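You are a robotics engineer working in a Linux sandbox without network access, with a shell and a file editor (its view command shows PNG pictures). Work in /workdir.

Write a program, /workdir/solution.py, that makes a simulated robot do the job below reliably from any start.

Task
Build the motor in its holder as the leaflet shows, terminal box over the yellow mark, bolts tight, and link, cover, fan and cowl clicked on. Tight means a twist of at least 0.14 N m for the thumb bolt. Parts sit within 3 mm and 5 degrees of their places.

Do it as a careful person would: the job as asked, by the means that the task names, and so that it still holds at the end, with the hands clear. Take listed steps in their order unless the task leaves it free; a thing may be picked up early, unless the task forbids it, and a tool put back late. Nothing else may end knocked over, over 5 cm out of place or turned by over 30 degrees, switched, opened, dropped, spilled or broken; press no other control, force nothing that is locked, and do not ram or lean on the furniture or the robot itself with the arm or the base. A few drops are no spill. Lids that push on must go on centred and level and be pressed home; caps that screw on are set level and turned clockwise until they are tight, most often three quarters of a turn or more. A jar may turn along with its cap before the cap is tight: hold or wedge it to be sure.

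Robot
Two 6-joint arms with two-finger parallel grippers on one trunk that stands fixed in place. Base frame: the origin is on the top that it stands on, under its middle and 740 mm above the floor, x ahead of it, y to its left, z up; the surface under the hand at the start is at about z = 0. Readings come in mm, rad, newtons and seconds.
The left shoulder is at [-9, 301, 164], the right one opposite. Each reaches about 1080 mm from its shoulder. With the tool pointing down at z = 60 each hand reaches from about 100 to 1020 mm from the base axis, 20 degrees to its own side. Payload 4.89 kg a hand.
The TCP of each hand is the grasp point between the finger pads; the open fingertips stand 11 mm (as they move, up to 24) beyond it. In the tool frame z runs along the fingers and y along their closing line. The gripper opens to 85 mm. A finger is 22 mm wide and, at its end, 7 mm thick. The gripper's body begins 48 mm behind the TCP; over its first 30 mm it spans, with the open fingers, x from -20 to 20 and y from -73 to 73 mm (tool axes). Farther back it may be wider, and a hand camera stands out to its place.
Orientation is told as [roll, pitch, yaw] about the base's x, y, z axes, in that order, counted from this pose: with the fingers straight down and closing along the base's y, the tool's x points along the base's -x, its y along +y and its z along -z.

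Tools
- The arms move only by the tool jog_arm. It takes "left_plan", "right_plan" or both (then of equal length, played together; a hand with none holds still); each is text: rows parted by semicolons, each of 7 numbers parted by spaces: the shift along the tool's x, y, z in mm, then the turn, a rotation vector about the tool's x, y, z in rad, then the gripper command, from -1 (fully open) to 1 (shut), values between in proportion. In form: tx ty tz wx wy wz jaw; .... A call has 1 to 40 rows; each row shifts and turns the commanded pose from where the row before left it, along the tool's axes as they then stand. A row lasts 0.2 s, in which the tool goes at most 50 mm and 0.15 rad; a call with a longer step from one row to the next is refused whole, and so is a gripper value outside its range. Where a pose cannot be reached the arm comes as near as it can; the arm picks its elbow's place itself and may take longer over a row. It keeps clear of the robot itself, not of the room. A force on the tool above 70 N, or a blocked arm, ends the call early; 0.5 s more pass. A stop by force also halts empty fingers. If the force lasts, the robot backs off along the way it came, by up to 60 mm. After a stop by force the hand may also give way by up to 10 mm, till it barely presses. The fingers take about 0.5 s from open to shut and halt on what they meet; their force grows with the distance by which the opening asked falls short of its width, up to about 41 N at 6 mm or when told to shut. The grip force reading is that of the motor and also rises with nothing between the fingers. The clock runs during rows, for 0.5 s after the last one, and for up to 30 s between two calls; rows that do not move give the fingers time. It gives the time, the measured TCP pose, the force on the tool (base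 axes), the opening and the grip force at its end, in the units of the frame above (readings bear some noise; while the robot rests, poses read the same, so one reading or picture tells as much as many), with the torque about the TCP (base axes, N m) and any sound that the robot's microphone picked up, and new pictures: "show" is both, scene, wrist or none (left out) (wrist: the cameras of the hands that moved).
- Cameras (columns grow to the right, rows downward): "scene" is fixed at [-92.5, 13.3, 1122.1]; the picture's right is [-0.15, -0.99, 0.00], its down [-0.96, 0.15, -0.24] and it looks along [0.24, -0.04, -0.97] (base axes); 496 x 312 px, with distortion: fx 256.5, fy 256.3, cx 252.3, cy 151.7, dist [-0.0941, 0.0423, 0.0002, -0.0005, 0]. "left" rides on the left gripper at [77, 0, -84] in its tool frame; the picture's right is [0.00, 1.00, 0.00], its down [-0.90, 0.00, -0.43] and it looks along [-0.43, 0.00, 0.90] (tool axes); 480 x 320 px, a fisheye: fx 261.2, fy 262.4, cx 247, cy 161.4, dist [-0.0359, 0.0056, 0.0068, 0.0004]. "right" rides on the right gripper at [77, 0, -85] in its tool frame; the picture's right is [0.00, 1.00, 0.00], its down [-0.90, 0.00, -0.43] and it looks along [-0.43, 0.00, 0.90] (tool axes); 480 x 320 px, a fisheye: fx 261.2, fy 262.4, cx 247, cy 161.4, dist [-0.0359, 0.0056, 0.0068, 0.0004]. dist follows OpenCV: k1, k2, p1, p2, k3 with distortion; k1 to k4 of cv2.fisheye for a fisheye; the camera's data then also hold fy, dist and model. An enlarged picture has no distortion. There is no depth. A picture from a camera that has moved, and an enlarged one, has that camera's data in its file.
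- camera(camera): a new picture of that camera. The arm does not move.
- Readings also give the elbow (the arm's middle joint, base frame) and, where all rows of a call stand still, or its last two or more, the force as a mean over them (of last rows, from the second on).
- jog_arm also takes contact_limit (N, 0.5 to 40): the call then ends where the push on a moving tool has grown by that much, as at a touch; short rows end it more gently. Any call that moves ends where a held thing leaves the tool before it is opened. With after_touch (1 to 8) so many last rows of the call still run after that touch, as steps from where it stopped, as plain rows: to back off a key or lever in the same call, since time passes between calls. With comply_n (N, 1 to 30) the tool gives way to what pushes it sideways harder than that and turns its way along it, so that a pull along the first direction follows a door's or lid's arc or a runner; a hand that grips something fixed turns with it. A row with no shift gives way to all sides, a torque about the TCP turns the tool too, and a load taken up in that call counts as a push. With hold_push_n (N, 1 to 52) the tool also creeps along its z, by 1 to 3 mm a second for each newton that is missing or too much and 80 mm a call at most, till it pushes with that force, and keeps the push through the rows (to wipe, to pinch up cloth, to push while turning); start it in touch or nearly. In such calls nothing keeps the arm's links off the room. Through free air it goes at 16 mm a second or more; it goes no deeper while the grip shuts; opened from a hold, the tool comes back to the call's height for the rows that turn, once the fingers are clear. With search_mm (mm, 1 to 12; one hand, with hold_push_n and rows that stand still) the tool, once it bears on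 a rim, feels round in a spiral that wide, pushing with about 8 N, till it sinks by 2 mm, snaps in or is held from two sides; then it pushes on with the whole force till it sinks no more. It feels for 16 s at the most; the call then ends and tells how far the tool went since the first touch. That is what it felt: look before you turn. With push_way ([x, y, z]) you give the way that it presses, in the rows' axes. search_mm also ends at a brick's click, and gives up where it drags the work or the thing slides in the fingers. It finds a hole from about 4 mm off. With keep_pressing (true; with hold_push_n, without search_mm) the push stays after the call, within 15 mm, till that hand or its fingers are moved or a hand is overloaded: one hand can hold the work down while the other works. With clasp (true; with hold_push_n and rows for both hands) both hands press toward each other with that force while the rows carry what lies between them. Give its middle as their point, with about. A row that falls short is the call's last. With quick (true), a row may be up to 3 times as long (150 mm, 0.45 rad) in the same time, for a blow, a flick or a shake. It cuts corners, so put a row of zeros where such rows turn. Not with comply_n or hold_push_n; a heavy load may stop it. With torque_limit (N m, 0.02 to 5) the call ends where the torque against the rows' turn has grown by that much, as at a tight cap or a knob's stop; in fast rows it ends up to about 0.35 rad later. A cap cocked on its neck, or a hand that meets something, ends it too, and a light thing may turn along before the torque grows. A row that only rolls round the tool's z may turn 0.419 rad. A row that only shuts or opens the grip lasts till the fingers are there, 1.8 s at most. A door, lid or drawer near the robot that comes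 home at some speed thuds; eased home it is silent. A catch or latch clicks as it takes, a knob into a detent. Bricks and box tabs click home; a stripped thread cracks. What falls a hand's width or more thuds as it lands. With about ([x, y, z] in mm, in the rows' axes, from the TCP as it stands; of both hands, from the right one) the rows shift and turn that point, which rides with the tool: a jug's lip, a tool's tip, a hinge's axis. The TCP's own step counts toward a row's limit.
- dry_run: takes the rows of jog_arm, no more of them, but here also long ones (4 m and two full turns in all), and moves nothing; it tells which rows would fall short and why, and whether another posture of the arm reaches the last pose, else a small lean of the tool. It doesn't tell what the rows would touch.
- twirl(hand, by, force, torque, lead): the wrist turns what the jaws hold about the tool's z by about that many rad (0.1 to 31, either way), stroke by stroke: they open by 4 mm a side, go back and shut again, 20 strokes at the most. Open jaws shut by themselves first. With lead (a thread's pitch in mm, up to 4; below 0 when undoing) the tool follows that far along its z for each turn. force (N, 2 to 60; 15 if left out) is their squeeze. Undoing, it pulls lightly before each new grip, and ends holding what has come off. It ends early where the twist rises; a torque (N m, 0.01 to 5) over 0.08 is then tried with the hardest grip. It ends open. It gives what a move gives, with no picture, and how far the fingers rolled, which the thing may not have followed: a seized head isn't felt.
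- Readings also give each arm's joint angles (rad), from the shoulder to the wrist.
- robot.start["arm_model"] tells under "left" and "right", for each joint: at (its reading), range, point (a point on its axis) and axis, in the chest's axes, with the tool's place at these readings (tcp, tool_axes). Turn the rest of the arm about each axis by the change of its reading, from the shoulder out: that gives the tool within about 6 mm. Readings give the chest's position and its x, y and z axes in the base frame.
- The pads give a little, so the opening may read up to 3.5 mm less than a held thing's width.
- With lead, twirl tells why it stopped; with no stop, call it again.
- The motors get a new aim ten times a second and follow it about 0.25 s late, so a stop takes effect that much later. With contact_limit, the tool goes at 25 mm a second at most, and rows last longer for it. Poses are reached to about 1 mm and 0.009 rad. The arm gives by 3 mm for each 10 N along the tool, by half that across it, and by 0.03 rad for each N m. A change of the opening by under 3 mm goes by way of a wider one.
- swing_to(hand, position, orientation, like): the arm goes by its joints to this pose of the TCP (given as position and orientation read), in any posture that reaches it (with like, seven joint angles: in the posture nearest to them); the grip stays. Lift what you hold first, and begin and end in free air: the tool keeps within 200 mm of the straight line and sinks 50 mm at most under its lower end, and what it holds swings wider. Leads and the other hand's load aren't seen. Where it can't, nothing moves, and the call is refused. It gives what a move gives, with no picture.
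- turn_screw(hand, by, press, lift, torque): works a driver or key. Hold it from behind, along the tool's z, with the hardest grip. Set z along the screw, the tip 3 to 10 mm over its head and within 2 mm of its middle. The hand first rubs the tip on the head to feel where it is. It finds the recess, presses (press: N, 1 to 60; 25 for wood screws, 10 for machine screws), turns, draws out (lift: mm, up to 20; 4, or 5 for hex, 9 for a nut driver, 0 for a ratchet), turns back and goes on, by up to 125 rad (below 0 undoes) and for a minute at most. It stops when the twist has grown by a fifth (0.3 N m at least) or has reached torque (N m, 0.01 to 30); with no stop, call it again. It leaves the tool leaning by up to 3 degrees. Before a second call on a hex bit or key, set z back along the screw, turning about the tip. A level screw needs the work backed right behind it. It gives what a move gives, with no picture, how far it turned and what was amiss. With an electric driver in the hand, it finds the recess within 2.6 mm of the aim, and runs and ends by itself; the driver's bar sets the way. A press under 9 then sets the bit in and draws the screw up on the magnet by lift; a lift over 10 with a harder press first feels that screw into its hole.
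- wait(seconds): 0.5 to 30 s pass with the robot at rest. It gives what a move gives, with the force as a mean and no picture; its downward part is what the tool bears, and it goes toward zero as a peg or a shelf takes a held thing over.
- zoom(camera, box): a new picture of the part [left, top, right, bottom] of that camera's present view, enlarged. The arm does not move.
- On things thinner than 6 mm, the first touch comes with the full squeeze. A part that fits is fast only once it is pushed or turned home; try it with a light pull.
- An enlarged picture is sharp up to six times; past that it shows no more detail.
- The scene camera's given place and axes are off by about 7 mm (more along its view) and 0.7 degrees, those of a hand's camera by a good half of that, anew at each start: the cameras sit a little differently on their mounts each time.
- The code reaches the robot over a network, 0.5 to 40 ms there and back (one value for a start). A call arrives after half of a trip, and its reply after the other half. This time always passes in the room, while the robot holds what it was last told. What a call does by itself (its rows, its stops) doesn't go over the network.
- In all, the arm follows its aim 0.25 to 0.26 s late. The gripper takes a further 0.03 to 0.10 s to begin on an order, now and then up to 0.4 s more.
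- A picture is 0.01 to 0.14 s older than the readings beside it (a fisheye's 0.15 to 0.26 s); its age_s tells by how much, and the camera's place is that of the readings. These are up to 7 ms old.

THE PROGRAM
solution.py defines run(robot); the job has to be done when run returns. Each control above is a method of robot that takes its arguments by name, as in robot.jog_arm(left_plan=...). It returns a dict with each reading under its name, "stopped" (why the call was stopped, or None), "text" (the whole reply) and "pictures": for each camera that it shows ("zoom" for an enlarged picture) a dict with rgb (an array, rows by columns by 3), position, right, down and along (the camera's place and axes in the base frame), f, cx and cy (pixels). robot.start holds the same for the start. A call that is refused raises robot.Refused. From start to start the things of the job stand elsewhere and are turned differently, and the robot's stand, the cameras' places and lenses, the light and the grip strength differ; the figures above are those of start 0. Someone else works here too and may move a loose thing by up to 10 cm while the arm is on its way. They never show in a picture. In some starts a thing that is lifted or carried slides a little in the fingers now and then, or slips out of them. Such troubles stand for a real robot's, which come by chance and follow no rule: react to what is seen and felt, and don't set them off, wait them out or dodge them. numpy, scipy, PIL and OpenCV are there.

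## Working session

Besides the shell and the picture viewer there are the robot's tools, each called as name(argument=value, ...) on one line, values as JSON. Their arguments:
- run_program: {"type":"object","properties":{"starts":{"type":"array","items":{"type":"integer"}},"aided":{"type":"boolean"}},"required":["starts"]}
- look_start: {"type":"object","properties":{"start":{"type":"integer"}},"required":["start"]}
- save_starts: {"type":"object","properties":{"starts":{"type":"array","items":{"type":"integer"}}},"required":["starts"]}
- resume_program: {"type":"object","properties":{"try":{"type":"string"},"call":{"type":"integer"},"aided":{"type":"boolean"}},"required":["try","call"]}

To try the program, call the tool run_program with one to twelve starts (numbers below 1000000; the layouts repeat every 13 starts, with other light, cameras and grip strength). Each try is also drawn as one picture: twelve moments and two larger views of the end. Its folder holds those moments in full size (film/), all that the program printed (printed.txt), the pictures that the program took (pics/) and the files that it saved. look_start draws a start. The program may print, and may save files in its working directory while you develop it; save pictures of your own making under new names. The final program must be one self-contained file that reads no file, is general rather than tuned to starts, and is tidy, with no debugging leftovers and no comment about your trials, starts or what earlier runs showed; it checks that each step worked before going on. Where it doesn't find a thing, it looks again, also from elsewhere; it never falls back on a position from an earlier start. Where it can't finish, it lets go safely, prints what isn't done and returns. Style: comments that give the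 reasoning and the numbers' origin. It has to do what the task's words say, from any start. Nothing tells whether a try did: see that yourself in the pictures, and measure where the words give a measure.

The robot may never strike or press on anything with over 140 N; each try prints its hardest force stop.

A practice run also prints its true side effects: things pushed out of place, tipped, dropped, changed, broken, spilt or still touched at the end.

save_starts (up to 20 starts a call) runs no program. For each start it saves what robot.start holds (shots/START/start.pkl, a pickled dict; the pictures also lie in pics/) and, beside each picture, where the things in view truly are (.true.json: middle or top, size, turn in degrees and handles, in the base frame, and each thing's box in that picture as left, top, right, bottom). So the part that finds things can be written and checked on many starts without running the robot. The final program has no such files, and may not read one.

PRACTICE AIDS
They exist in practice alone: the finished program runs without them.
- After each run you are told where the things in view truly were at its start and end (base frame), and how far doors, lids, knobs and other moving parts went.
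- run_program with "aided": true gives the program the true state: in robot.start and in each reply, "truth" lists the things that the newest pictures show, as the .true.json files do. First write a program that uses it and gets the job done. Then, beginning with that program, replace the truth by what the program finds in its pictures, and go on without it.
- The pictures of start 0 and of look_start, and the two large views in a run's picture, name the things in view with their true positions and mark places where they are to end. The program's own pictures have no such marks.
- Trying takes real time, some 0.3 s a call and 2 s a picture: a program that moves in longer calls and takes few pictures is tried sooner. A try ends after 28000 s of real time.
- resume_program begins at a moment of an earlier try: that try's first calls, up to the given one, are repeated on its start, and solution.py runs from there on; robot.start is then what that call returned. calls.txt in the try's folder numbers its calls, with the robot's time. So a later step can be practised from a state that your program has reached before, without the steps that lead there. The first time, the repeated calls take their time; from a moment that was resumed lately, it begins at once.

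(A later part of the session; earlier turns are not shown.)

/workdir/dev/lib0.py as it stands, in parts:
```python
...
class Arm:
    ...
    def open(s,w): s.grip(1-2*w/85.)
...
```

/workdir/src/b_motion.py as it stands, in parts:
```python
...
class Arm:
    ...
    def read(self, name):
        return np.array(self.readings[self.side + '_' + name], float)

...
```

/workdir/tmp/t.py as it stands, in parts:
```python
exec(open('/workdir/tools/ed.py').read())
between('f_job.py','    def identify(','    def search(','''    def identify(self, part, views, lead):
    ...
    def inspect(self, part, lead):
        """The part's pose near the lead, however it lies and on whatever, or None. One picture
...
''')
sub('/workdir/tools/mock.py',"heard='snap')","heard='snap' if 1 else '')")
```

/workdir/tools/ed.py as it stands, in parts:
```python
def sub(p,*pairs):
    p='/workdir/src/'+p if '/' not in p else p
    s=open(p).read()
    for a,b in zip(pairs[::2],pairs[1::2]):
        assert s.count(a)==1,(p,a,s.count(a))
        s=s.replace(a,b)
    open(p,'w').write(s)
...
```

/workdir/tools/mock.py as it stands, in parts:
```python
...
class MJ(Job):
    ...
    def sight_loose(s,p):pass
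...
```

```bash
cd /workdir; sed -n 1,290p src/f_job.py
```

```text
# ---------------------------------------------------------------------------
# The job
# ---------------------------------------------------------------------------

# One way to handle a part. grip: the tool's pose in the part's frame; target: where the part is
# put; drop: how far above the target it is let go.
Handling = collections.namedtuple('Handling', 'arm turn width grip target drop')


def tip_corners(width):
    """The corners of the fingertips in the tool frame, opened to go round this width."""
    return [[x, y * (width / 2 + 12), tip_reach(width)] for x in (-11, 11) for y in (-1, 1)]


class Job(Bench):

    def __init__(self, robot):
        super().__init__(robot)
        self.held = None        # the pose of the part in the hand, in the tool frame
        self.tight = False

    def seat(self, part):
        """Where the part has to go: its ideal seat, moved along with its host where they meet."""
        ideal = self.holder @ part.seat
        if part.host is None:
            return ideal
        mouth = part.host.play @ raised(ideal, part.entry)
        return pose(*mouth[:2, 3], ideal[2, 3], yaw_of(mouth))

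    def off_seat(self, part, T):
        """How far the part at T is from its seat: sideways, upward, and its turn from the nearest
        of the ways round that look alike."""
        seat, period = self.seat(part), part.shape.period * DEG
        offset = apply(T - seat, part.shape.middle)
        return norm(offset[:2]), offset[2], period and wrap(yaw_of(T) - yaw_of(seat), period)

    def in_seat(self, part, T):
        """True if it is in or over its seat, however well."""
        aside, high, _ = self.off_seat(part, T)
        return aside < 4 and high > -3

    def is_home(self, part, T):
        """Within the task's 3 mm and 5 degrees by a margin; the bolts need the ears within 2 degrees."""
        aside, high, turn = self.off_seat(part, T)
        return aside < 2.5 and abs(high) < 1.5 and tilt_of(T) < 2.5 * DEG and abs(turn) < 1.7 * DEG

    def open_catches(self):
        """How many of the fitted parts are not clicked on: a catch snaps as it takes and pops as it lets go."""
        heard = ''.join(arm.heard for arm in self.arms)
        return sum(p.click for p in self.parts if p.play is not None) - heard.count('snap') + heard.count('pop')

    # Choosing a grip

    def awkwardness(self, arm, part, T, width):
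        """A cost for having the open hand at T, and for the way down to it."""
        hand, around = hand_balls(width + 12), self.around(arm)
        clearance = min(arm.clearance(raised(T, dz), hand, around) for dz in (0, 50, 100))
        if clearance < -5:
            return np.inf
        balls = arm.outer_balls(T, hand)
        room = self.room(np.vstack([balls + [0, 0, dz, 0] for dz in (0, 15, 30, 50, 75)]), part)
        if room < -2:
            return np.inf
        return max(35 - clearance, 0) ** 2 / 8 + 4 * max(15 - room, 0) + 1000 * (room < 1)

    def handlings(self, part, place, targets, leans=(0, 12, -12, 24, -24, 45, -45)):
        """The ways to bring the part from a place to one of the targets, each with a cost."""
        costs, ways = {}, []

        def cost_at(arm, T, width):
            key = arm, width, fingerprint(T)
            if key not in costs:
                costs[key] = self.awkwardness(arm, part, T, width)
            return costs[key]

        widths = (part.under if part.overturned() else part.grips).widths
        for lean, arm, (turn, width) in itertools.product(leans, self.arms, widths.items()):
            cost = 5 * abs(lean) + 25 * (arm is not self.arm) + 30 * part.tried.count((arm, turn))
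            pick = place @ part.grip(turn, lean)
            if any(way[0] < cost - 120 for way in ways) or abs(pick[2, 1]) > 0.3 or pick[2, 2] > -0.6:
                continue
            pick = raised(pick, max(1.5 - apply(pick, tip_corners(width))[:, 2].min(), 0))      # clear of the table
            grip, cost = inv(place) @ pick, cost + cost_at(arm, pick, width)
            drop = max(part.drop + part.grips.tips - apply(grip, tip_corners(width))[:, 2].min(), 0)
            for target in targets if cost < np.inf else ():
                to_put = cost_at(arm, raised(target, drop + 5) @ grip, width)
                if to_put < 1000 and apply(target @ grip, tip_corners(width))[:, 2].min() > 0:
                    turning = np.abs(np.diff([arm.coordinates(T)[3] for T in (arm.aim, pick, target @ grip)]))
                    ways.append((cost + to_put + turning.sum(), Handling(arm, turn, width, grip, target, drop)))
        return ways

    def free_spots(self, part):
        """The roomiest place of the table on either side of the holder, each at eight yaws."""
        robot = np.vstack([self.around(arm) for arm in self.arms])

        def roominess(T):
            point = np.array([[*T[:2, 3], 10, 0]])
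            return min(self.room(point, part, 70), gap(point, robot) - 50)

        spots = [max((self.holder @ pose(side * x, y) for x in range(110, 260, 20) for y in range(60, -140, -20)),
                     key=roominess) for side in (-1, 1)]
        return [T @ pose(yaw=yaw * DEG) for T in spots for yaw in range(0, 360, 45)]

    def detours(self, part):
        """Handlings that stand the part on a free spot. If it lies, also those that lay it there
        with room for a hand to lean by 45 degrees, as it must to stand the part up."""
        spots = self.free_spots(part)
        ways = self.handlings(part, part.place, spots if part.shape.height < 50 else [])
        if tilt_of(part.place) > 60 * DEG:
            rest = part.shape.resting(pose(*-part.place[:3, 3]) @ part.place)
            next_ways = [way for T in spots for way in self.handlings(part, T @ rest, [T @ rest], (45, -45))]
            targets = [way.target for _, way in sorted(next_ways, key=lambda way: way[0])[:6]]
            ways += [(cost + 100, way) for cost, way in self.handlings(part, part.place, targets, (90, -90))]
        return [(cost + 150, way) for cost, way in ways]

    def options(self, part):
        """The handlings, the best first. A part that is hard to get at, or lies so that no grip suits
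        its seat, takes a detour. An overturned one has only to be picked up."""
        seat, spins = self.seat(part), range(0, 360, part.shape.period or 30)
        targets = [part.place] if part.overturned() else [seat @ pose(yaw=spin * DEG) for spin in spins]
        ways = self.handlings(part, part.place, targets)
        yield from (way for cost, way in sorted(ways, key=lambda way: way[0]) if cost < 200)
        if not part.overturned():
            ways += self.detours(part)
        yield from (way for _, way in sorted(ways, key=lambda way: way[0]))

    def can_reach(self, part, T, way):
        self.take(way.arm)
        way.arm.opening = way.width + 12
        above = self.above(part, T, way)
        return self.can_travel(above, *way.arm.path([T @ way.grip], 6, start=above))

    def choose(self, part):
        """The best handling that dry_run agrees to."""
        barred = set()
        for way in self.options(part):
            ends = {(way.arm, fingerprint(T @ way.grip)): T for T in (part.place, way.target)}
            if barred.isdisjoint(ends):
                barred.update(key for key, T in ends.items() if not self.can_reach(part, T, way))
            if barred.isdisjoint(ends):
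                part.tried.append((way.arm, way.turn))
                return way
        self.lose(part)     # it, or what seems to be in the way, may have been misjudged
        raise Trouble('neither hand can get at it')

    def above(self, part, T, way):
        """The tool over the part at T, with a good view of it past the fingers."""
        tool = at_height(T @ way.grip, max(part.shape.top(T) + 45, 72))
        while self.room(moved_balls(tool, hand_balls(way.width + 12))) < 14:
            tool = raised(tool, 10)
        return tool

    # Seeing a part

    def look_at(self, part, T, reach):
        shape = part.shape
        return self.look(apply(T, [0, 0, 0.65 * shape.height]), max(shape.radius, 0.45 * shape.height) + reach + 4)

    def match(self, views, part, guesses, reach, shift, lift, tilt=0.0, turn=0.0):
        """The part's pose in close pictures, and the share of its edges met: 0.5 to 0.95 for a true
        match, under 0.2 where there is nothing. The last four arguments tell how far the pose may
        change in each way."""
        upright_and_round = not part.shape.period and tilt_of(guesses[0]) < 20 * DEG
        spread = [shift, shift, lift, tilt, tilt, 0 if upright_and_round else turn]
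        return locate(views, part.shape, guesses, reach, spread, self.things(part))

    def identify(self, part, views, lead):
        """The part's pose in close pictures of the lead's surroundings, and the share of its edges met."""
        shape, others, steepest = part.shape, self.things(part), max(map(tilt_of, part.rests(True))) + 25 * DEG

        def trust(T):       # the few edges of a mostly hidden pose are easily met by chance
            showing = np.median([shape.showing(view, T, others) for view in views])
            return 1 if self.in_seat(part, T) else min(showing / 0.7, 1)

        def fit(guesses, reach):        # what comes within 2.5 mm of the table rests on it
            T, share = self.match(views, part, guesses, reach, reach, reach, 0.15, 0.15)
            if -8 < shape.bottom(T) < 2.5:
                T, share = self.match(views, part, [raised(T, -shape.bottom(T))], 2, 2, 0, 0.05, 0.05)
            return T, share * trust(T)

        def possible(T):
            return (tilt_of(T) < steepest and shape.bottom(T) > -3 and shape.painted(views, T) > 0.25
                    and (self.unclaimed(part, raised(T, 4)) or self.in_seat(part, T)))

        def weigh(T):       # fitted to each picture alone, since they disagree by some tenths of a mm
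            fits = [self.match([view], part, [T], 1, 1, 0.5, 0.02, 0.02) for view in views]
            evidence = sum(shape.evidence(view, at, others) for view, (at, _) in zip(views, fits))
            return evidence * shape.painted(views, T), T, np.median([share for _, share in fits]) * trust(T)

        # What lies on something looks like a part on the table farther along the line of sight.
        groups = [shape.turnings(lead, 8)]
        for view in views[::2]:
            for _, T in self.sightings(part, [(view, apply(lead, shape.middle))], 100, True)[:5]:
                ray = view.camera[:3, 3] - apply(T, shape.middle)
                groups.append([pose(*ray * z / ray[2]) @ T for z in range(0, 90, 17)])
        fits = [(T, share) for T, share in (fit(guesses, 12) for guesses in groups) if possible(T)]
        if not fits:
            return None, 0
        # That tells where it is. How it lies is told by weighing all the ways against each other.
        best = max(fits, key=lambda found: found[1])[0]
        spot = pose(*apply(best, shape.middle)[:2], shape.bottom(best))
        groups = [[T] for T in shape.lookalikes(best)] + [shape.turnings(spot @ T, 10) for T in part.rests(True)[1:]]
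        poses = [best] + [fit(guesses, 3)[0] for guesses in groups]
        return max((weigh(T) for T in poses if tilt_of(T) < steepest), key=lambda weighed: weighed[0])[1:]

    def inspect(self, part, lead):
        """The part's pose near the lead, however it lies and on whatever, or None. One picture
        cannot tell that, so it is looked at from four sides; twice, if it was at their border."""
        shape = part.shape
        for _ in range(2):
            at = apply(lead, shape.middle)
            self.take(max(self.arms, key=lambda arm: len(self.stands(arm, at)) * (1.6 if arm is self.arm else 1)))
            lead, share = self.identify(part, self.look_round(at, max(shape.radius, shape.height / 2) + 50), lead)
            if share < 0.25 or norm(apply(lead, shape.middle) - at) < 35:
                break
        return lead if share > (0.37 if shape is ROTOR else 0.5) else None      # bare steel mirrors the table

    def search(self, part):
        """Follow the leads to a part; if there are none, look over the whole table for some.
        That does not show a part that has fallen onto the motor, so its seat is the last lead."""
        if not part.leads:
            self.survey()
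            if part.shape in self.disturbed:
                part.leads.append(self.seat(part))
        while part.leads:
            lead, part.place = part.leads.pop(0), None
            part.place = self.inspect(part, lead)
            if part.place is None:
                part.dead_ends.append(apply(lead, part.shape.middle))
            else:
                part.leads, part.dead_ends = [], []
        if part.place is None:
            raise Trouble('it was not found')

    def lose(self, part, *leads):
        part.place, part.play, part.leads = None, None, list(leads)
        self.disturbed.add(part.shape)

    def sight_loose(self, part):
        """Find out exactly where the part is, from just above it."""
        view = self.look_at(part, part.place, 14)
        guesses = part.shape.turnings(part.place, 6) if tilt_of(part.place) < 3 * DEG else [part.place]
        T, share = self.match([view], part, guesses, 14, 10, 0, turn=0.2)
        if share < 0.4:
            self.lose(part)
            raise Trouble('it is not where it was seen')
        part.place = T

    def sight_slid(self, part, held, before):
        """The part's pose in the tool frame now, given a picture of it held as it was picked up.
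        Both pictures get the same fit, so its errors cancel. Mostly a part slides up or down, or
        rolls between the pads. One camera tells other moves less well, so they have to fit better."""
        now, width = self.look_at(part, self.arm.measured() @ held, 8), self.arm.width()
        pads = now.tool @ pose(z=tip_reach(width) - 8)
        turns = range(-6, 7, 3) if part.shape.period and width > 50 else [0]

        def fit(shift, pitches, handicap):
            freedom = shift, 4, 0.03 * any(pitches), 0.08 * any(turns)
            T, first = self.match([before], part, [before.tool @ held], 1, *freedom)
            unmoved = now.tool @ inv(before.tool) @ T
            guesses = [raised(pads @ pose(pitch=pitch * DEG) @ inv(pads) @ unmoved, dz) @ pose(yaw=turn * DEG)
                       for pitch in pitches for turn in turns for dz in range(-10, 7, 2)]
            T, share = self.match([now], part, guesses, 1 + 2 * shift, *freedom)
            return first - share + handicap, inv(now.tool) @ T @ inv(unmoved) @ now.tool @ held

        answers = [fit(0.3, [0], 0), (0.45, held)]
        if answers[0][0] > 0.2:     # light and background alone cost up to 0.15 of the share
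            answers.append(fit(width / 20, range(-9, 10, 3), 0.17))
        return min(answers, key=lambda answer: answer[0])[1]

    def sight_fitted(self, part):
        """True if the part that was let go in its seat shows there. One picture tells height poorly,
        so that is taken as it was felt. Only a ring, which was dropped, is checked for it: its four
        circles tell it to 0.5 mm."""
        view = self.look_at(part, part.place, 8)
        if part.drop:
            T, share = self.match([view], part, [raised(part.place, dz) for dz in (0, 3, 6, 10)], 6, 3, 3, 0.1)
        else:
            T, share = self.match([view], part, part.shape.turnings(part.place, 3), 3, 2, 0, 0.02, 0.03)
        home = share > 0.5 and self.is_home(part, T)
        if home:
            part.place = T
        return home

    # Handling a part

    def check_hold(self, way):
        if not self.arm.holds(way.width):
            raise Trouble('it is not in the fingers (%.1f mm)' % self.arm.width())
```

```bash
cd /workdir; sed -n 291,570p src/f_job.py
```

```text
    def pick(self, part, way):
        """Grip the part and lift it off its pin or out of its hole. Gives a picture of it as gripped."""
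        arm, T = self.arm, part.place @ way.grip
        self.held = inv(way.grip)
        arm.settle(at_height(T, arm.aim[2, 3] - 5))
        if arm.lower(T[2, 3], step=3) and arm.aim[2, 3] > T[2, 3] + 4:
            raise Trouble('the fingers met something')
        arm.set_opening(0)
        self.check_hold(way)
        # The fingers centre the part and turn it square; along their faces it stays where it was.
        self.held[[0, 2], 3] = (inv(arm.measured()) @ part.place)[[0, 2], 3]
        view = self.look_at(part, part.place, 8)
        arm.move(raised(arm.aim, 40), step=12)
        self.check_hold(way)
        return view

    def insert(self, part, way, picture):
        """Bring the held part to its seat. It is in when it has sunk far enough and has clicked
        or, if it has no catch, has not sunk beside its hole."""
        arm, picked, force = self.arm, self.held, 18 if part.click else 8       # the catches take at 6 to 12 N

        def is_in():
            aside, high, _ = self.off_seat(part, arm.measured() @ self.held)
            if part.click:
                return self.open_catches() < 0 and high < way.drop + 8
            return aside < 4 and high < way.drop + 2.5

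        for _ in range(3):
            self.travel(raised(way.target, part.entry + 18) @ inv(self.held), (part, self.held))
            self.check_hold(way)
            self.held = self.sight_slid(part, picked, picture)
            home = way.target @ inv(self.held)
            arm.settle(raised(home, part.entry + 4))
            arm.lower(home[2, 3] - 4)
            self.check_hold(way)
            arm.press(force)
            if not is_in():
                arm.feel_in(force + 2)
            if is_in():
                return
            arm.move(at_height(arm.aim, home[2, 3] + part.entry + 18), step=6)
        raise Jam('it would not go in')

    def hand_over(self, part, way):
        """Right an overturned part: this hand swings inward until it points up, over the middle of
        the table, and the other takes the part from above. Gives the handling that sets it down."""
        giver, taker, held = self.arm, self.other(self.arm), self.held
        meeting, aside = giver.polar(-56 * DEG, 420, 480), taker.polar(-50 * DEG, 250, 580)
        swing = [meeting @ pose(pitch=angle * DEG) for angle in range(0, 205, 6)]
        swing = swing[:np.argmin([tilt_of(T @ held) for T in swing]) + 1]
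        # The hands grip across each other; their 22 mm wide fingers pass only on a wider part.
        width = part.grips.widths.get((way.turn + 90) % 360, way.width)
        tips = part.grips.tips if way.width > 23 else part.under.tips + 1
        grips = [pose(0, 0, tips + tip_reach(width), (way.turn + turn) * DEG) @ DOWN for turn in (-90, 90)]
        grip = min(grips, key=lambda grip: abs(taker.posture(swing[-1] @ held @ grip)['twist']))
        self.travel(meeting, (part, held))
        taker.opening = width + 14
        taker.move(*taker.parking_way()[::-1], aside)
        try:
            if giver.follow(swing + swing[-1:]):
                raise Trouble('the hand could not turn it over')
            T = giver.measured() @ held @ grip
            taker.move(at_height(T, aside[2, 3]))
            taker.settle(raised(T, 25))
            taker.lower(T[2, 3], step=3)
            taker.set_opening(0)
            if not taker.holds(width):
                taker.set_opening(width + 14)
                raise Trouble('the other hand missed it')
            giver.set_opening(way.width + 14)
        finally:
            taker.move(at_height(taker.aim, aside[2, 3]), aside, step=30)
            giver.follow(swing[np.argmax([T[:3, 2] @ giver.aim[:3, 2] for T in swing])::-1])
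            self.arm, idle = (giver, taker) if taker.opening else (taker, giver)
            idle.opening = 85
            idle.move(*idle.parking_way())
        self.held = inv(grip)
        target = min(self.free_spots(part), key=lambda T: self.awkwardness(taker, part, T @ grip, width))
        return Handling(taker, None, width, grip, target, 0)

    def set_down(self, part, place):
        arm, T = self.arm, place @ inv(self.held)
        self.travel(raised(T, 50), (part, self.held))
        arm.settle(raised(T, 36))
        arm.lower(T[2, 3] - 4)
        part.place = place

    def let_go(self, width):
        """Open a little, and rise until there is room to open wide."""
        arm, swept = self.arm, np.vstack([hand_balls(opening) for opening in range(10, 86, 15)])
        arm.set_opening(width + 10)
        T = raised(arm.aim, 30)
        while self.room(moved_balls(T, swept)) < 14:
            T = raised(T, 5)
        arm.move(T, step=20)
        arm.set_opening(85)

    def carry(self, part, way):
        """Pick the part up and put it where the handling says. If that fails while it is held, it
        is put back. If it fell, it will be looked for where it was picked and under the hand."""
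        origin = part.place
        try:
            picture = self.pick(part, way)
            if part.overturned():
                way = self.hand_over(part, way)
                origin = way.target
            if self.in_seat(part, way.target):
                self.insert(part, way, picture)
                part.place = way.target
            else:
                self.set_down(part, way.target)
                if tilt_of(way.target) > 60 * DEG and not part.shape.period:        # it may roll
                    part.leads = [way.target]
        except Trouble:
            below = self.arm.aim @ self.held
            below = way.target if self.in_seat(part, below) else at_height(below, 0)
            self.lose(part, *[below][:int(norm((below - origin)[:2, 3]) > 50)], origin)
            if self.arm.holds(way.width):
                self.set_down(part, origin)
                part.leads = [origin]
            raise
        finally:
            self.let_go(way.width)

    def tamp(self, part):
        """Press a ring down with the fingertips, on both sides of the shaft. True if they get down
        to where its top should be, and no farther."""
        arm = self.arm
        arm.opening = 13
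        T = pose(*apply(part.place, [0, 0, part.shape.height + tip_reach(13)]), yaw_of(arm.aim @ DOWN)) @ DOWN
        arm.settle(at_height(T, arm.aim[2, 3] + 10))
        arm.lower(T[2, 3] - 4)
        arm.press(10)
        high = (arm.aim - T)[2, 3]
        self.let_go(3)
        return -3 < high < 1

    def attempt(self, part):
        """One go at a part. True once it is fitted."""
        if part.place is None or part.leads:
            self.search(part)
        if self.is_home(part, part.place) and not part.click:
            return True
        if part.drop and self.in_seat(part, part.place):        # a ring there needs only tamping
            part.place = self.seat(part)
        else:
            way, expected = self.choose(part), part.place
            self.travel(self.above(part, part.place, way))
            self.sight_loose(part)
            turned = norm(as_vector(inv(expected) @ part.place)[3:]) > 15 * DEG
            if turned or not self.can_reach(part, part.place, way):
                return False        # it lies otherwise than the grip was chosen for
            self.carry(part, way)
            if not self.in_seat(part, part.place):
                return False
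        if not (self.sight_fitted(part) or part.click or part.drop and self.tamp(part)):
            self.lose(part, part.place)
            raise Trouble('it does not sit right')
        return True

    # The bolts

    def over_bolt(self, bolt):
        """Bring the open fingers round the bolt's head, in the middle of the widest turn that the
        hand has room for there, and give that turn. Their tips stay over the rear shield's rim."""
        arm, hand, around = self.arm, hand_balls(30), self.around(self.arm)
        x, y, top = apply(bolt.place, [0, 0, BOLT.height])
        poses = [pose(x, y, top - 7 + tip_reach(20), yaw * DEG) @ DOWN for yaw in range(0, 360, 10)]
        poses.sort(key=lambda T: arm.coordinates(T)[3])
        runs = itertools.groupby(poses, key=lambda T: arm.clearance(T, hand, around) > 15)
        free = max((list(run) for clear, run in runs if clear), key=len, default=[])
        if len(free) < 12:
            raise Trouble('the %s hand has no room to turn it' % arm.side)
        T = free[len(free) // 2]
        arm.opening = 32
        self.travel(raised(T, 30))
        arm.settle(raised(T, 12))
        if arm.lower(T[2, 3], step=3) and arm.aim[2, 3] > T[2, 3] + 2:
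            raise Trouble('the fingers met something')
        return (len(free) - 2) * 10 * DEG

    def run_down(self, bolt):
        """Give the bolt 3.5 of its 4 turns (1 mm each) in long strokes with a light grip."""
        arm, total = self.arm, 3.5 * 2 * np.pi
        strokes = int(np.ceil(total / self.over_bolt(bolt)))
        sweep = total / strokes

        def roll(angle, sink=0.0, **options):
            n = int(np.ceil(abs(angle) / 0.4))
            return arm.follow([arm.aim @ pose(0, 0, sink * i / n, angle * i / n) for i in range(1, n + 1)], **options)

        for stroke in range(strokes):
            roll(-sweep if stroke else -sweep / 2)
            arm.set_opening(15.5)
            stop = roll(sweep, sweep / (2 * np.pi), torque_limit=0.2)
            arm.set_opening(29)
            if stop:
                break
        self.let_go(20)
        bolt.place = raised(bolt.place, -3.5)

    def tighten(self, bolt):
        """Turn the bolt until it takes 0.2 N m: the 0.14 asked for, and twice the reading's noise
        on top. Gives how far it still turned."""
        arm = self.arm
        self.over_bolt(bolt)
        reply = arm.call('twirl', hand=arm.side, by=9, force=15, torque=0.2, lead=1.0)
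        arm.aim = arm.measured()
        self.let_go(20)
        if 'torque asked for' not in (reply['stopped'] or ''):
            raise Trouble('the %s is not tight yet' % bolt.name)
        return float(reply['fingers rolled'])

    def fasten(self, bolts):
        """One bolt done up alone levers the rear shield out of its seat, so both are run down first.
        Then they are tightened in turn until one of them no longer gives."""
        for bolt in reversed(bolts):
            self.run_down(bolt)
        other_is_tight = False
        for bolt in bolts * 5:
            try:
                self.tight = abs(self.tighten(bolt)) < 0.3 and other_is_tight
                other_is_tight = True
            except Trouble as trouble:
                print(trouble)
                other_is_tight = False
            if self.tight:
                return
        raise Trouble('the bolts do not get tight')

    # The whole of it

    def advance(self, part):
        """Have a go at a part. If it jams on the part fitted just before, or a catch has come open,
        the earlier part is seen to first."""
        part.goes += 1
        if part.goes > 10:
            raise Trouble('the %s could not be fitted' % part.name)
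        try:
            if self.attempt(part):
                spin = yaw_of(part.place) - yaw_of(self.seat(part)) - self.off_seat(part, part.place)[2]
                part.play = part.place @ inv(self.holder @ part.seat @ pose(yaw=spin))
                print('%s: fitted' % part.name)
        except (Trouble, self.robot.Refused) as trouble:
            print('%s: %s' % (part.name, trouble))
            if isinstance(trouble, Jam) and part.host is self.parts[self.parts.index(part) - 1]:
                self.lose(part.host, part.host.place)
        if self.open_catches() > 0:
            last = [p for p in self.parts if p.click and p.play is not None][-1]
            self.lose(last, last.place)

    def build(self):
        bolts = [p for p in self.parts if p.shape is BOLT]
        while loose := [p for p in self.parts if p.play is None]:
            if not self.tight and bolts[-1] not in loose:
                self.fasten(bolts)
                print('bolts: tight')
            self.advance(loose[0])

    def stand_clear(self):
        if self.arm:
            self.arm.follow(self.arm.path([at_height(self.arm.aim, max(self.arm.aim[2, 3], 300))]))


def run(robot):
    job = Job(robot)
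    try:
        job.build()
        print('The motor is built.')
    except (Trouble, robot.Refused) as trouble:
        missing = [p.name for p in job.parts if p.play is None] + ['tightening the bolts'] * (not job.tight)
        print('Stopped: %s. Not done: %s.' % (trouble, ', '.join(missing)))
    job.stand_clear()
```

```bash
cd /workdir; cat tools/mock.py; cat dev/hooks.py dev/drop.py dev/dbg.py; cat tools/mkdrop.py tools/surv.py tools/ed.py tools/common.py tools/scat.py
```

```text
exec(open('/workdir/tools/common.py').read())
HOLD={s:max(out['holder'],key=lambda c:c[0])[1] for s,out,th,_ in pickle.load(open('/workdir/tmp/det.pkl','rb'))}
TH={s:th for s,out,th,_ in pickle.load(open('/workdir/tmp/det.pkl','rb'))}
HOLD[1]=pose(198.25,20.1,0,-1.569);TH[1]=truth0(1)+[dict(name='fan cowl',centre=[183,-325,12],foot_top_z=[0,25],yaw=0)]
class Fake:
    Refused=ValueError
    def __init__(s,l):
        s.start=pickle.load(open(f'/workdir/shots/{l}/start.pkl','rb'));s.rows=0;s.lf=(999,0)
        s.T={a:Arm(s,a,s.start).measured() for a in('left','right')};s.w={'left':85,'right':85};s.wd={}
    def rep(s):
        r=dict(stopped=None,text='',heard='snap' if 1 else '')
        for a,T in s.T.items():
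            r[a+'_position']=T[:3,3];r[a+'_orientation']=Rotation.from_matrix((T@DOWN)[:3,:3]).as_euler('xyz');r[a+'_grip_width']=s.w[a]
        return r
    def jog_arm(s,**k):
        a='left' if 'left_plan' in k else 'right'
        for row in k[a+'_plan'].split(';'):
            v=np.array(row.split(),float);assert norm(v[:3])<=50 and (norm(v[3:6])<=.15 or norm(v[3:5])<1e-4 and abs(v[5])<.419),v
            s.T[a]=s.T[a]@nudge(v[:6]);s.w[a]=max((1-v[6])*42.5,s.wd.get(a,0));s.rows+=1
            if s.J.leaflet is not None:
                A=Arm(s,a,s.start);P=A.posture(s.T[a]);s.lf=min(s.lf,(LEAFLET.room(s.J.leaflet,A.outer_balls(s.T[a],hand_balls(s.w[a]))),round(s.T[a][2,3])))
            assert s.T[a][2,2]>0 or abs(Arm(s,a,s.start).posture(s.T[a])['twist'])<172*DEG
        return s.rep()
    def twirl(s,**k):return dict(s.rep(),stopped='the twist at the wrist rose to the torque asked for',**{'fingers rolled':0.1})
    def dry_run(s,**k):
        assert len(list(k.values())[0].split(';'))<=40
        return dict(text='ok')
class MJ(Job):
    def survey(s):
        th=list(TH[s.l]);s.holder=s.W@HOLD[s.l]
        for p in s.parts:
            t=[t for t in th if KIND.get(t['name']) is p.shape][0];th=[u for u in th if u['name']!=t['name'] or norm(np.subtract(u['centre'],t['centre']))>5];p.place=s.W@tpose(t)
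            if not p.shape.period:p.place=pose(*p.place[:3,3])
        s.leaflet=([tpose(t)@pose(0,-94,4,roll=55*DEG) for t in truth0(s.l) if t['name']=='leaflet']+[s.holder@pose(-106,178,4,3*DEG,roll=55*DEG)])[0]
        s.infer_racks();assert len(s.racks)==2
        for arm in s.arms:
            s.take(arm)
            for n in (0,1):s.travel(s.station(arm,n))
            s.log.append(str(len(s.look_round(apply(s.holder,[0,-4,25]),90)))+'/%d'%len(s.stands(arm,apply(s.holder,[0,-4,25]))))
    def look(s,*a):return None
    def sight_loose(s,p):pass
    def sight_slid(s,p,h,b):return h
    def sight_fitted(s,p):return True
    def attempt(s,p):
        if s.holder is None:s.survey()
        if REST and not p.tried:
            r=p.rests(True);k=min(REST,len(r)-1) if REST>0 else -1
            xy=p.place[:2,3] if not p.floor else s.free_spots(p)[0][:2,3] if p.drop else s.racks[BLOCK][:2,3]+[-70,0]
            p.place=pose(*xy,0,np.random.rand()*7)@r[k]
        return Job.attempt(s,p)
    def hand_over(s,p,w):
        s.robot.wd[s.other(s.arm).side]=p.grips.widths.get((w.turn+90)%360,w.width);return Job.hand_over(s,p,w)
    def choose(s,part):
        w=Job.choose(s,part);g=w.grip;s.robot.wd[s.arm.side]=w.width
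        s.log.append('%s%s%s%s:%.0f/%.0f'%(part.name.split()[-1][:3],s.arm.side[0].upper(),'' if s.in_seat(part,w.target) else '*','^%.0f'%(tilt_of(g@DOWN)/DEG) if tilt_of(g@DOWN)>.01 else '',s.awkwardness(s.arm,part,part.place@g,w.width),s.awkwardness(s.arm,part,raised(w.target,w.drop+5)@g,w.width)));return w
REST=int(os.environ.get('REST',0))
if __name__=='__main__':
  for l in map(int,sys.argv[1:]) if sys.argv[1:] else range(13):
    t=time.process_time();R=Fake(l);J=R.J=MJ(R);J.l=l;J.log=[];J.W=np.eye(4)
    import io,contextlib
    o=io.StringIO()
    try:
        with contextlib.redirect_stdout(o):J.build()
    except Trouble as e: J.log.append('TROUBLE '+str(e))
    print(l,'rows',R.rows,'leaf %.0f@%d'%R.lf,'cpu %.0f'%(time.process_time()-t),' '.join(J.log),[x for x in o.getvalue().split('\n') if x and 'fitted' not in x and 'tight' not in x])

# ---- development only: log every fit ----
_locate=locate
_fits=None
_quiet=[]
nm=lambda s:[k for k,v in globals().items() if v is s][0]
_idf=Job.identify
_ids=[]
def _id(s,part,views,lead):
    _quiet.append(1);t=_time.process_time()
    try: T,share=_idf(s,part,views,lead)
    finally: _quiet.pop()
    _ids.append(dict(kind='inspect',part=s.parts.index(part),ns=[v.n for v in views],lead=lead,T=T,share=share,mounts={a.side:a.mount for a in s.arms},holder=s.holder,leaflet=s.leaflet,racks={nm(k):P for k,P in s.racks.items()},places=[p.place for p in s.parts],plays=[p.play for p in s.parts]))
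    _pickle.dump(_ids,open('ids.pkl','wb'))
    print('  IDENT %d #%d'%(len(_ids)-1,views[0].n),part.name,'share %.2f'%share,T is not None and (apply(T,part.shape.middle).round(1),round(tilt_of(T)/DEG),T[:2,2].round(1)),'cpu %.0f'%(_time.process_time()-t))
    return T,share
Job.identify=_id
def locate(views,shape,guesses,reach,spread,others=()):
    global _fits
    t=_time.process_time()
    T,share=_locate(views,shape,guesses,reach,spread,others)
    if _quiet: return T,share
    f=_sys._getframe(1);job=f.f_locals['self'];part=f.f_locals.get('part');g=f.f_back if part else f
    why=g.f_code.co_name if g.f_code.co_name[0]!='<' and g.f_code.co_name!='fit' else g.f_back.f_code.co_name
    _fits=_fits or open('fits.pkl','wb')
    _pickle.dump(dict(n=views[0].n,ns=[v.n for v in views],why=why,part=part and part.name,shape=nm(shape),guesses=guesses,reach=reach,spread=spread,others=[(nm(s),P) for s,P in others],T=T,share=share,mount=views[0].mount,holder=job.holder),_fits);_fits.flush()
    print('  FIT #%d'%views[0].n,why,nm(shape),'share %.2f'%share,'mid',apply(T,shape.middle).round(1),'tilt %.1f yaw %.0f'%(tilt_of(T)/DEG,yaw_of(T)/DEG),'d',apply(T-guesses[0],shape.middle).round(1),'cpu %.1f'%(_time.process_time()-t))
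    return T,share
_look=Bench.look
def _l(s,*a):
    v=_look(s,*a);v.n=s.robot.n;return v
Bench.look=_l
_cal=Bench.calibrate
def _c(s):
    _cal(s);print('  CAL',s.arm.side,as_vector(inv(MOUNT)@s.arm.mount)*[1,1,1,57.3,57.3,57.3],s.holder[:2,3],yaw_of(s.holder)/DEG)
Bench.calibrate=_c
_as=Bench.assign
def _a(s,loose,found):
    _as(s,loose,found);print('  ASSIGN',' '.join('%s%s%s'%(p.name.split()[-1],None if p.place is None else apply(p.place,p.shape.middle).round().astype(int).tolist(),'?'*len(p.leads)) for p in loose).replace(', ',','))
Bench.assign=_a
_in=Job.inspect
def _i(s,part,lead):
    T=_in(s,part,lead);tr=[(t['centre'],t['tilt']) for t in s.robot.truth if part.name.split()[-1] in t['name'].split()[-1] and (t['name']==part.name or 'shield' not in t['name'])]
    print('  INSPECT',part.name,'lead',apply(lead,part.shape.middle).round(),'->',T is not None and (apply(T,part.shape.middle).round(1).tolist(),round(tilt_of(T)/DEG)),'true',tr);return T
Job.inspect=_i
_ch=Job.choose
def _c2(s,part):
    t=_time.process_time();w=_ch(s,part);g=w.grip
    print('  CHOOSE',part.name,s.arm.side,w.turn,'' if s.in_seat(part,w.target) else 'RELOCATE','lean %.0f'%(tilt_of(g@DOWN)/DEG),'drop %.1f'%w.drop,'cost %.0f %.0f'%(s.awkwardness(s.arm,part,part.place@g,w.width),s.awkwardness(s.arm,part,raised(w.target,w.drop+5)@g,w.width)),'cpu %.1f'%(_time.process_time()-t));return w
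Job.choose=_c2

# ---- development only: let parts go in mid-air, to practise picking them up again ----
_TAB={(-93.9, -0.5, 836.2): (38, [5, 9, 12]), (-124.1, -80.1, 1168.2): (39, [4, 8, 10]), (-106.9, -75.0, 1105.0): (40, [5, 7, 11]), (-99.8, -0.5, 831.5): (41, [3, 9, 12]), (-103.3, -3.2, 829.1): (42, [4, 6, 10, 11]), (-175.2, -141.2, 1106.8): (43, [5, 8, 9]), (-398.6, -35.3, 1452.3): (44, [7, 8, 11, 12]), (-56.5, -68.7, 1107.7): (45, [2, 4, 10])}
_travel=Bench.travel
def _tr(s,goal,load=None):
    if not hasattr(s,'_drops'):
        seed,s._drops=_TAB.get(tuple(round(float(c),1) for c in s.robot.start['pictures']['scene']['position']),(0,[]));s._rng=np.random.default_rng(seed)
    if load and _sys._getframe(1).f_code.co_name=='insert' and s.parts.index(load[0]) in s._drops:
        s._drops.remove(s.parts.index(load[0]));arm=s.arm
        poses=arm.path(s.route(goal,load),30);k=int(s._rng.integers(1,len(poses)-1))
        print('  TESTDROP',load[0].name,'row',k,'of',len(poses),poses[k][:3,3])
        w=arm.width();rows=list(arm.plan(poses[:k+2]).values())[0].split(';')
        rows[k:]=[r.rsplit(' ',1)[0]+' %.3f'%(1-(w+14)/42.5) for r in rows[k:]]
        arm.call('jog_arm',**{arm.side+'_plan':';'.join(rows)});arm.aim=arm.measured();arm.set_opening(0)
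        raise Trouble('let go for practice')
    return _travel(s,goal,load)
Bench.travel=_tr

# ---- development only ----
import sys as _sys, pickle as _pickle, time as _time
class _Rec:
    def __init__(s,robot):
        s._r=robot;s.start=robot.start;s.Refused=robot.Refused;s.n=0;s.f=open('log.pkl','wb');s.truth={}
        s._t(robot.start)
    def _t(s,r):
        if 'truth' in r: s.truth=r['truth']
    def __getattr__(s,name):
        def f(**k):
            r=getattr(s._r,name)(**k);s.n+=1;s._t(r)
            q=dict(r)
            if q.get('pictures'):
                q['pictures']={c:dict(p,rgb=cv2.imencode('.png',np.asarray(p['rgb'],np.uint8))[1]) for c,p in q['pictures'].items()}
            _pickle.dump((s.n,name,k,q),s.f);s.f.flush()
            side=k.get('hand') or ('left' if 'left_plan' in k else 'right')
            if side+'_position' in r:
                ex=' | '.join(l[:150] for l in r['text'].split('\n') if not l.startswith(('left_','right_','chest','clock','pictures','left joints','right joints','force stops')))
                print('   #%d %.0fs %s %s'%(s.n,r['clock'],name[:5],side[0]),r[side+'_position'],r[side+'_orientation'],'F',r.get(side+'_mean force',r[side+'_force']),'T',r[side+'_ft_torque'],'w',r[side+'_grip_width'],r[side+'_gripper_force'],{a:b for a,b in k.items() if 'plan' not in a} or '',ex)
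            else: print('   #%d %s'%(s.n,name),k if name!='dry_run' else r['text'][:150])
            return r
        return f
_run=run
def run(robot):
    real=_sys.stdout
    _sys.stdout=open("out.txt","w",buffering=1)
    np.set_printoptions(precision=2,suppress=True,linewidth=200)
    t=_time.time()
    try: _run(_Rec(robot))
    finally:
        print('real time %.0f cpu %.0f'%(_time.time()-t,_time.process_time()))
        _sys.stdout=real
        print(''.join([l for l in open('out.txt') if not l.startswith(' ')][-6:])[-700:])
# mkdrop.py start:part,part ... -> dev/drop.py
import sys,pickle
tab={}
for a in sys.argv[1:]:
    s,ps=a.split(':');st=pickle.load(open(f'/workdir/shots/{s}/start.pkl','rb'))
    tab[tuple(round(float(c),1) for c in st['pictures']['scene']['position'])]=(int(s),[int(p) for p in ps.split(',')])
print(tab)
open('/workdir/dev/drop.py','w').write('''
# ---- development only: let parts go in mid-air, to practise picking them up again ----
_TAB=%r
_travel=Bench.travel
def _tr(s,goal,load=None):
    if not hasattr(s,'_drops'):
        seed,s._drops=_TAB.get(tuple(round(float(c),1) for c in s.robot.start['pictures']['scene']['position']),(0,[]));s._rng=np.random.default_rng(seed)
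    if load and _sys._getframe(1).f_code.co_name=='insert' and s.parts.index(load[0]) in s._drops:
        s._drops.remove(s.parts.index(load[0]));arm=s.arm
        poses=arm.path(s.route(goal,load),30);k=int(s._rng.integers(1,len(poses)-1))
        print('  TESTDROP',load[0].name,'row',k,'of',len(poses),poses[k][:3,3])
        w=arm.width();rows=list(arm.plan(poses[:k+2]).values())[0].split(';')
        rows[k:]=[r.rsplit(' ',1)[0]+' %%.3f'%%(1-(w+14)/42.5) for r in rows[k:]]
        arm.call('jog_arm',**{arm.side+'_plan':';'.join(rows)});arm.aim=arm.measured();arm.set_opening(0)
        raise Trouble('let go for practice')
    return _travel(s,goal,load)
Bench.travel=_tr
'''%tab)
# replay the first survey of recorded runs and compare with the truth
exec(open('/workdir/tools/common.py').read())
from multiprocessing import Pool
def one(a):
    run,s=a;L=load(run,s);Z=[r for r in L.values() if r['name']=='zoom'][:16]
    if len(Z)<16:return '%d:%d short'%a
    th={}
    for r in Z:
        for t in r.get('truth',[]):
            if t['name'] in KIND: th[t['name'],tuple(t['centre'])]=t
    class R: start=pickle.load(open('/workdir/shots/0/start.pkl','rb'))
    class J(Job):
        def take(s,arm): s.arm=arm
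        def can_travel(s,*a): return True
        def travel(s,T): s.arm.aim=T
        def look(s,*a):
            r=Z.pop(0);assert r['args']['camera']==s.arm.side;return vw(r,{s.arm.side:s.arm.mount})
    j=J(R);j.survey();o='%d:%d leaflet %s racks %d '%(run,s,j.leaflet is not None,len(j.racks))
    for p in j.parts:
        c=[tpose(t) for t in list(th.values())+truth0(s) if KIND.get(t['name']) is p.shape]
        if p.place is None: o+=p.name+':NONE ';continue
        if not c: o+='- ';continue
        P=min(c,key=lambda P:norm((P-p.place)[:2,3]));e=norm((P-p.place)[:2,3]);y=p.shape.period and abs(wrap(yaw_of(P)-yaw_of(p.place),p.shape.period*DEG))/DEG
        o+=('%s:'%p.name if e>10 or y>12 or p.leads else '')+'%.0f%s%s '%(e,'/%.0f'%y if p.shape.period else '','?'*len(p.leads))
    return o
if __name__=='__main__':
    cv2.setNumThreads(1)
    with Pool(2) as p:
        for o in p.imap(one,[(int(r),s) for r in sys.argv[1].split(',') for s in starts(int(r))]):print(o,flush=True)

def sub(p,*pairs):
    p='/workdir/src/'+p if '/' not in p else p
    s=open(p).read()
    for a,b in zip(pairs[::2],pairs[1::2]):
        assert s.count(a)==1,(p,a,s.count(a))
        s=s.replace(a,b)
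    open(p,'w').write(s)
def between(p,a,b,new):
    p='/workdir/src/'+p if '/' not in p else p
    s=open(p).read();i=s.index(a);j=s.index(b,i) if b else len(s)
    open(p,'w').write(s[:i]+new+s[j:])
import pickle,glob,sys,os,json,re,time,collections
import numpy as np, cv2
np.set_printoptions(precision=2,suppress=True,linewidth=200)
for _f in sorted(glob.glob('/workdir/src/*.py')): exec(compile(open(_f).read(),_f,'exec'))
def rundir(run,start=None): return glob.glob('/workdir/runs/%03d_start%s'%(run,'*' if start is None else start))[0]
def starts(run): return sorted(int(d.split('start')[-1]) for d in glob.glob('/workdir/runs/%03d_start*'%run))
def load(run,start=None):
    f=open(rundir(run,start)+'/log.pkl','rb');out={};last={}
    while True:
        try:n,name,k,r=pickle.load(f)
        except Exception:break
        if 'left_position' in r:last=r
        r['name']=name;r['args']=k;r['last']=last;out[n]=r
    return out
def pic(r):
    p=dict(list(r['pictures'].values())[0]);p['rgb']=cv2.imdecode(p['rgb'],1);return p
def vw(r,mounts=None):
    s=r['args']['camera'];v=View(pic(r),r['last'][s+'_position'],mounts[s] if mounts else MOUNT,r['last'][s+'_grip_width']);v.side=s;return v
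def overlay(v,items,sc=2,others=(),gain=1.4):
    im=cv2.resize(np.clip(v.picture['rgb'][...,::-1]*float(gain),0,255).astype(np.uint8),None,fx=sc,fy=sc,interpolation=cv2.INTER_CUBIC if sc>=1 else cv2.INTER_AREA)
    for sh,T in items:
        uv,n,s=sh.drawn(v,T,others)
        for u in uv[s]: cv2.circle(im,tuple(np.round(((u+.5)*sc-.5)*16).astype(int)),int(12*max(sc,1)),(255,0,255),-1,cv2.LINE_AA,4)
    return im
def label(im,t):
    cv2.putText(im,t,(3,14),0,.45,(0,255,255),1);return im
def mont(ims,cols,out='/workdir/tmp/a.png'):
    h=max(i.shape[0] for i in ims);w=max(i.shape[1] for i in ims)
    M=np.zeros(((len(ims)+cols-1)//cols*h,cols*w,3),np.uint8)
    for k,i in enumerate(ims): M[k//cols*h:k//cols*h+i.shape[0],k%cols*w:k%cols*w+i.shape[1]]=i
    cv2.imwrite(out,M)
def truth0(layout):
    th={}
    for f in glob.glob(f'/workdir/shots/{layout%13}/pics/*.true.json'):
        for t in json.load(open(f))['things']: th[(t['name'],tuple(t['centre']))]=t
    return list(th.values())
def tpose(t):
    T=pose(*t['centre'][:2],t['foot_top_z'][0],t['yaw']*DEG)
    return T@pose(0,12.5) if 'stator' in t['name'] else T
KIND={'drive shield':DRIVE_SHIELD,'ball bearing':BEARING,'small stator':STATOR,'delta link':LINK,'terminal cover':COVER,'rotor':ROTOR,'spacer sleeve':SLEEVE,'rear shield':REAR_SHIELD,'thumb bolt':BOLT,'fan':FAN,'fan cowl':COWL,'drilled block':BLOCK,'holder':HOLDER}
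FLOOR={'ball bearing':13,'spacer sleeve':13,'rotor':4,'thumb bolt':4}
def fits(run,start):
    out=[]
    try:f=open(rundir(run,start)+'/fits.pkl','rb')
    except OSError:return out
    while True:
        try:out.append(pickle.load(f))
        except Exception:return out
def fview(L,f):
    r=L[f['n']];return vw(r,{r['args']['camera']:f['mount']})
def ftruth(L,f):
    c=[t for t in L[f['n']].get('truth',[]) if KIND.get(t['name']) is globals()[f['shape']]]
    return min(c,key=lambda t:norm((tpose(t)-f['T'])[:3,3])) if c else None
exec(open('/workdir/tools/common.py').read())
def records(kind,parts=None,run=29):
    for s in starts(run):
        L=load(run,s);fallen=[]
        for d in pickle.load(open(rundir(run,s)+'/scatter.pkl','rb')):
            if d['kind']=='inspect': fallen.append(d['part'])
            if d['kind']!=kind or parts and d['part'] not in parts: continue
            J=Job.__new__(Job);J.parts=leaflet_steps();J.holder=d['holder'];J.leaflet=d['leaflet'];J.racks={globals()[k]:T for k,T in d['racks'].items()};J.disturbed=set()
            for k,(p,T) in enumerate(zip(J.parts,d['places'])): p.place=None if k in fallen else T;p.host=None
            d['start']=s;d['fallen']=list(fallen)
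            yield J,d,[vw(L[n],d['mounts']) if kind=='inspect' else (vw(L[n[0]],d['mounts']),n[1]) for n in d['ns']]
def crop(v,at,r,size=300,items=()):
    c=v.project(at);R=norm(v.project(at+v.camera[:3,0]*r)-c);k=size/2/R
    im=cv2.warpAffine((255*(v.picture['rgb'][...,::-1]/255.)**0.8*1.2).clip(0,255).astype(np.uint8),np.float32([[k,0,size/2-c[0]*k],[0,k,size/2-c[1]*k]]),(size,size),flags=cv2.INTER_CUBIC)
    for sh,T in items:
        uv,n,s=sh.drawn(v,T,())
        for u in uv[s]: cv2.circle(im,tuple(np.round(((u-c)*k+size/2)*16).astype(int)),10,(255,0,255),-1,cv2.LINE_AA,4)
    return im
_L={}
def ident(run,s,i):
    if (run,s) not in _L: _L.clear();_L[run,s]=load(run,s)
    L=_L[run,s];d=pickle.load(open(rundir(run,s)+'/ids.pkl','rb'))[i]
    class R: start=pickle.load(open('/workdir/shots/0/start.pkl','rb'))
    J=Job(R);J.holder=d['holder'];J.leaflet=d['leaflet'];J.racks={globals()[k]:T for k,T in d['racks'].items()}
    for a in J.arms: a.mount=d['mounts'][a.side]
    for p,T,P in zip(J.parts,d['places'],d['plays']): p.place,p.play=T,P
    p=J.parts[d['part']];vs=[vw(L[n],d['mounts']) for n in d['ns']];J.arm=[a for a in J.arms if a.side==vs[0].side][0]
    c=[t for n in d['ns'] for t in L[n].get('truth',[]) if KIND.get(t['name']) is p.shape and not any(q is not p and q.place is not None and q.shape is p.shape and norm(apply(q.place,q.shape.middle)-t['centre'])<8 for q in J.parts)]
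    d['truth']=min(c,key=lambda t:norm(apply(d['lead'],p.shape.middle)-t['centre'])) if c else None;d['start']=s
    return J,d,vs
```

```bash
cd /workdir; export OMP_NUM_THREADS=1 OPENBLAS_NUM_THREADS=1
python - <<'E'
exec(open('/workdir/tools/ed.py').read())
sub('/workdir/tools/mock.py',"    def sight_loose(s,p):pass\n","    def sight_loose(s,p):pass\n    def inspect(s,p,lead):return lead\n")
E
(timeout 500 python tools/mock.py 0 1 2 3 4 5 6 > tmp/m1.txt 2>&1 &) ; timeout 500 python tools/mock.py 7 8 9 10 11 12 > tmp/m2.txt 2>&1; sleep 15; cat tmp/m1.txt tmp/m2.txt
```

```text
7 rows 1780 leaf 68@92 cpu 11 4/10 4/10 shiR:26/14 beaR:55/15 staR:0/0 linR:26/29 covR*:82/0 covR:0/21 rotR:0/37 sleR:20/56 beaR:33/37 shiR:0/24 bolR:0/9 bolR:0/9 fanR:0/21 cowL:0/7 []
8 rows 1699 leaf 72@359 cpu 10 4/10 4/10 shiR:0/14 beaR:23/15 staR:0/0 linR:102/29 covR:0/21 rotR:0/37 sleR:20/56 beaR:33/37 shiR:0/24 bolR:0/9 bolR:0/9 fanR:0/21 cowL:0/7 []
9 rows 1728 leaf 56@92 cpu 9 4/10 4/10 shiL:0/14 beaR:23/15 staR:0/0 linR:0/29 covR:0/21 rotR:0/37 sleR:20/56 beaR:33/37 shiR:5/24 bolR:0/9 bolR:0/9 fanR:0/21 cowL:25/7 []
10 rows 1708 leaf 90@47 cpu 10 4/10 4/10 shiL:0/14 beaR:23/15 staR:0/0 linR^12:0/32 covR:0/21 rotR:0/37 sleR:20/56 beaR:33/37 shiR:9/24 bolR:0/9 bolR:0/9 fanL:0/21 cowL:67/7 []
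11 rows 1792 leaf 30@39 cpu 10 4/10 4/10 shiL:0/14 beaL:23/15 staL:9/0 linL:33/29 covL:0/21 rotL:1/37 sleL^12:26/53 beaL:73/37 shiR:0/24 bolL:0/9 bolR:0/9 fanR:0/21 cowR:0/7 []
12 rows 1714 leaf 72@39 cpu 11 4/10 4/10 shiL:0/14 beaL:23/15 staL:0/0 linR:45/29 covR:0/21 rotR:0/37 sleR:20/56 beaR:33/37 shiR:0/24 bolR:0/9 bolR:0/9 fanL:0/21 cowL:0/7 []
```

```bash
cd /workdir; export OMP_NUM_THREADS=1 OPENBLAS_NUM_THREADS=1; timeout 550 python tools/surv.py 31
```

```text
31:38 leaflet True racks 2 0/4 1 1/5 1/0 2/3 1 1 2 2/4 2 1 1 2 
31:39 leaflet True racks 2 1/1 2 2/1 2/4 3/6 0 2 1 0/0 1 1 1 2 
31:40 leaflet True racks 2 2/1 2 2/0 2/1 2/1 0 3 2 2/4 1 0 2 2 
31:41 leaflet True racks 2 0/3 0 0/5 1/1 1/3 1 2 1 1/3 2 1 2 2 
31:42 leaflet True racks 2 1/4 1 stator:1/4? 1/3 2/2 0 0 2 1/0 1 1 1 1 
31:43 leaflet True racks 2 2/3 0 2/4 5/8 2/2 1 2 1 1/4 3 1 1 4 
31:44 leaflet True racks 2 1/6 1 stator:2/5? 1/3 1/4 1 0 1 0/2 1 2 0 0 
31:45 leaflet True racks 2 1/1 2 0/3 1/4 2/1 1 1 1 1/4 2 2 1 2 
```

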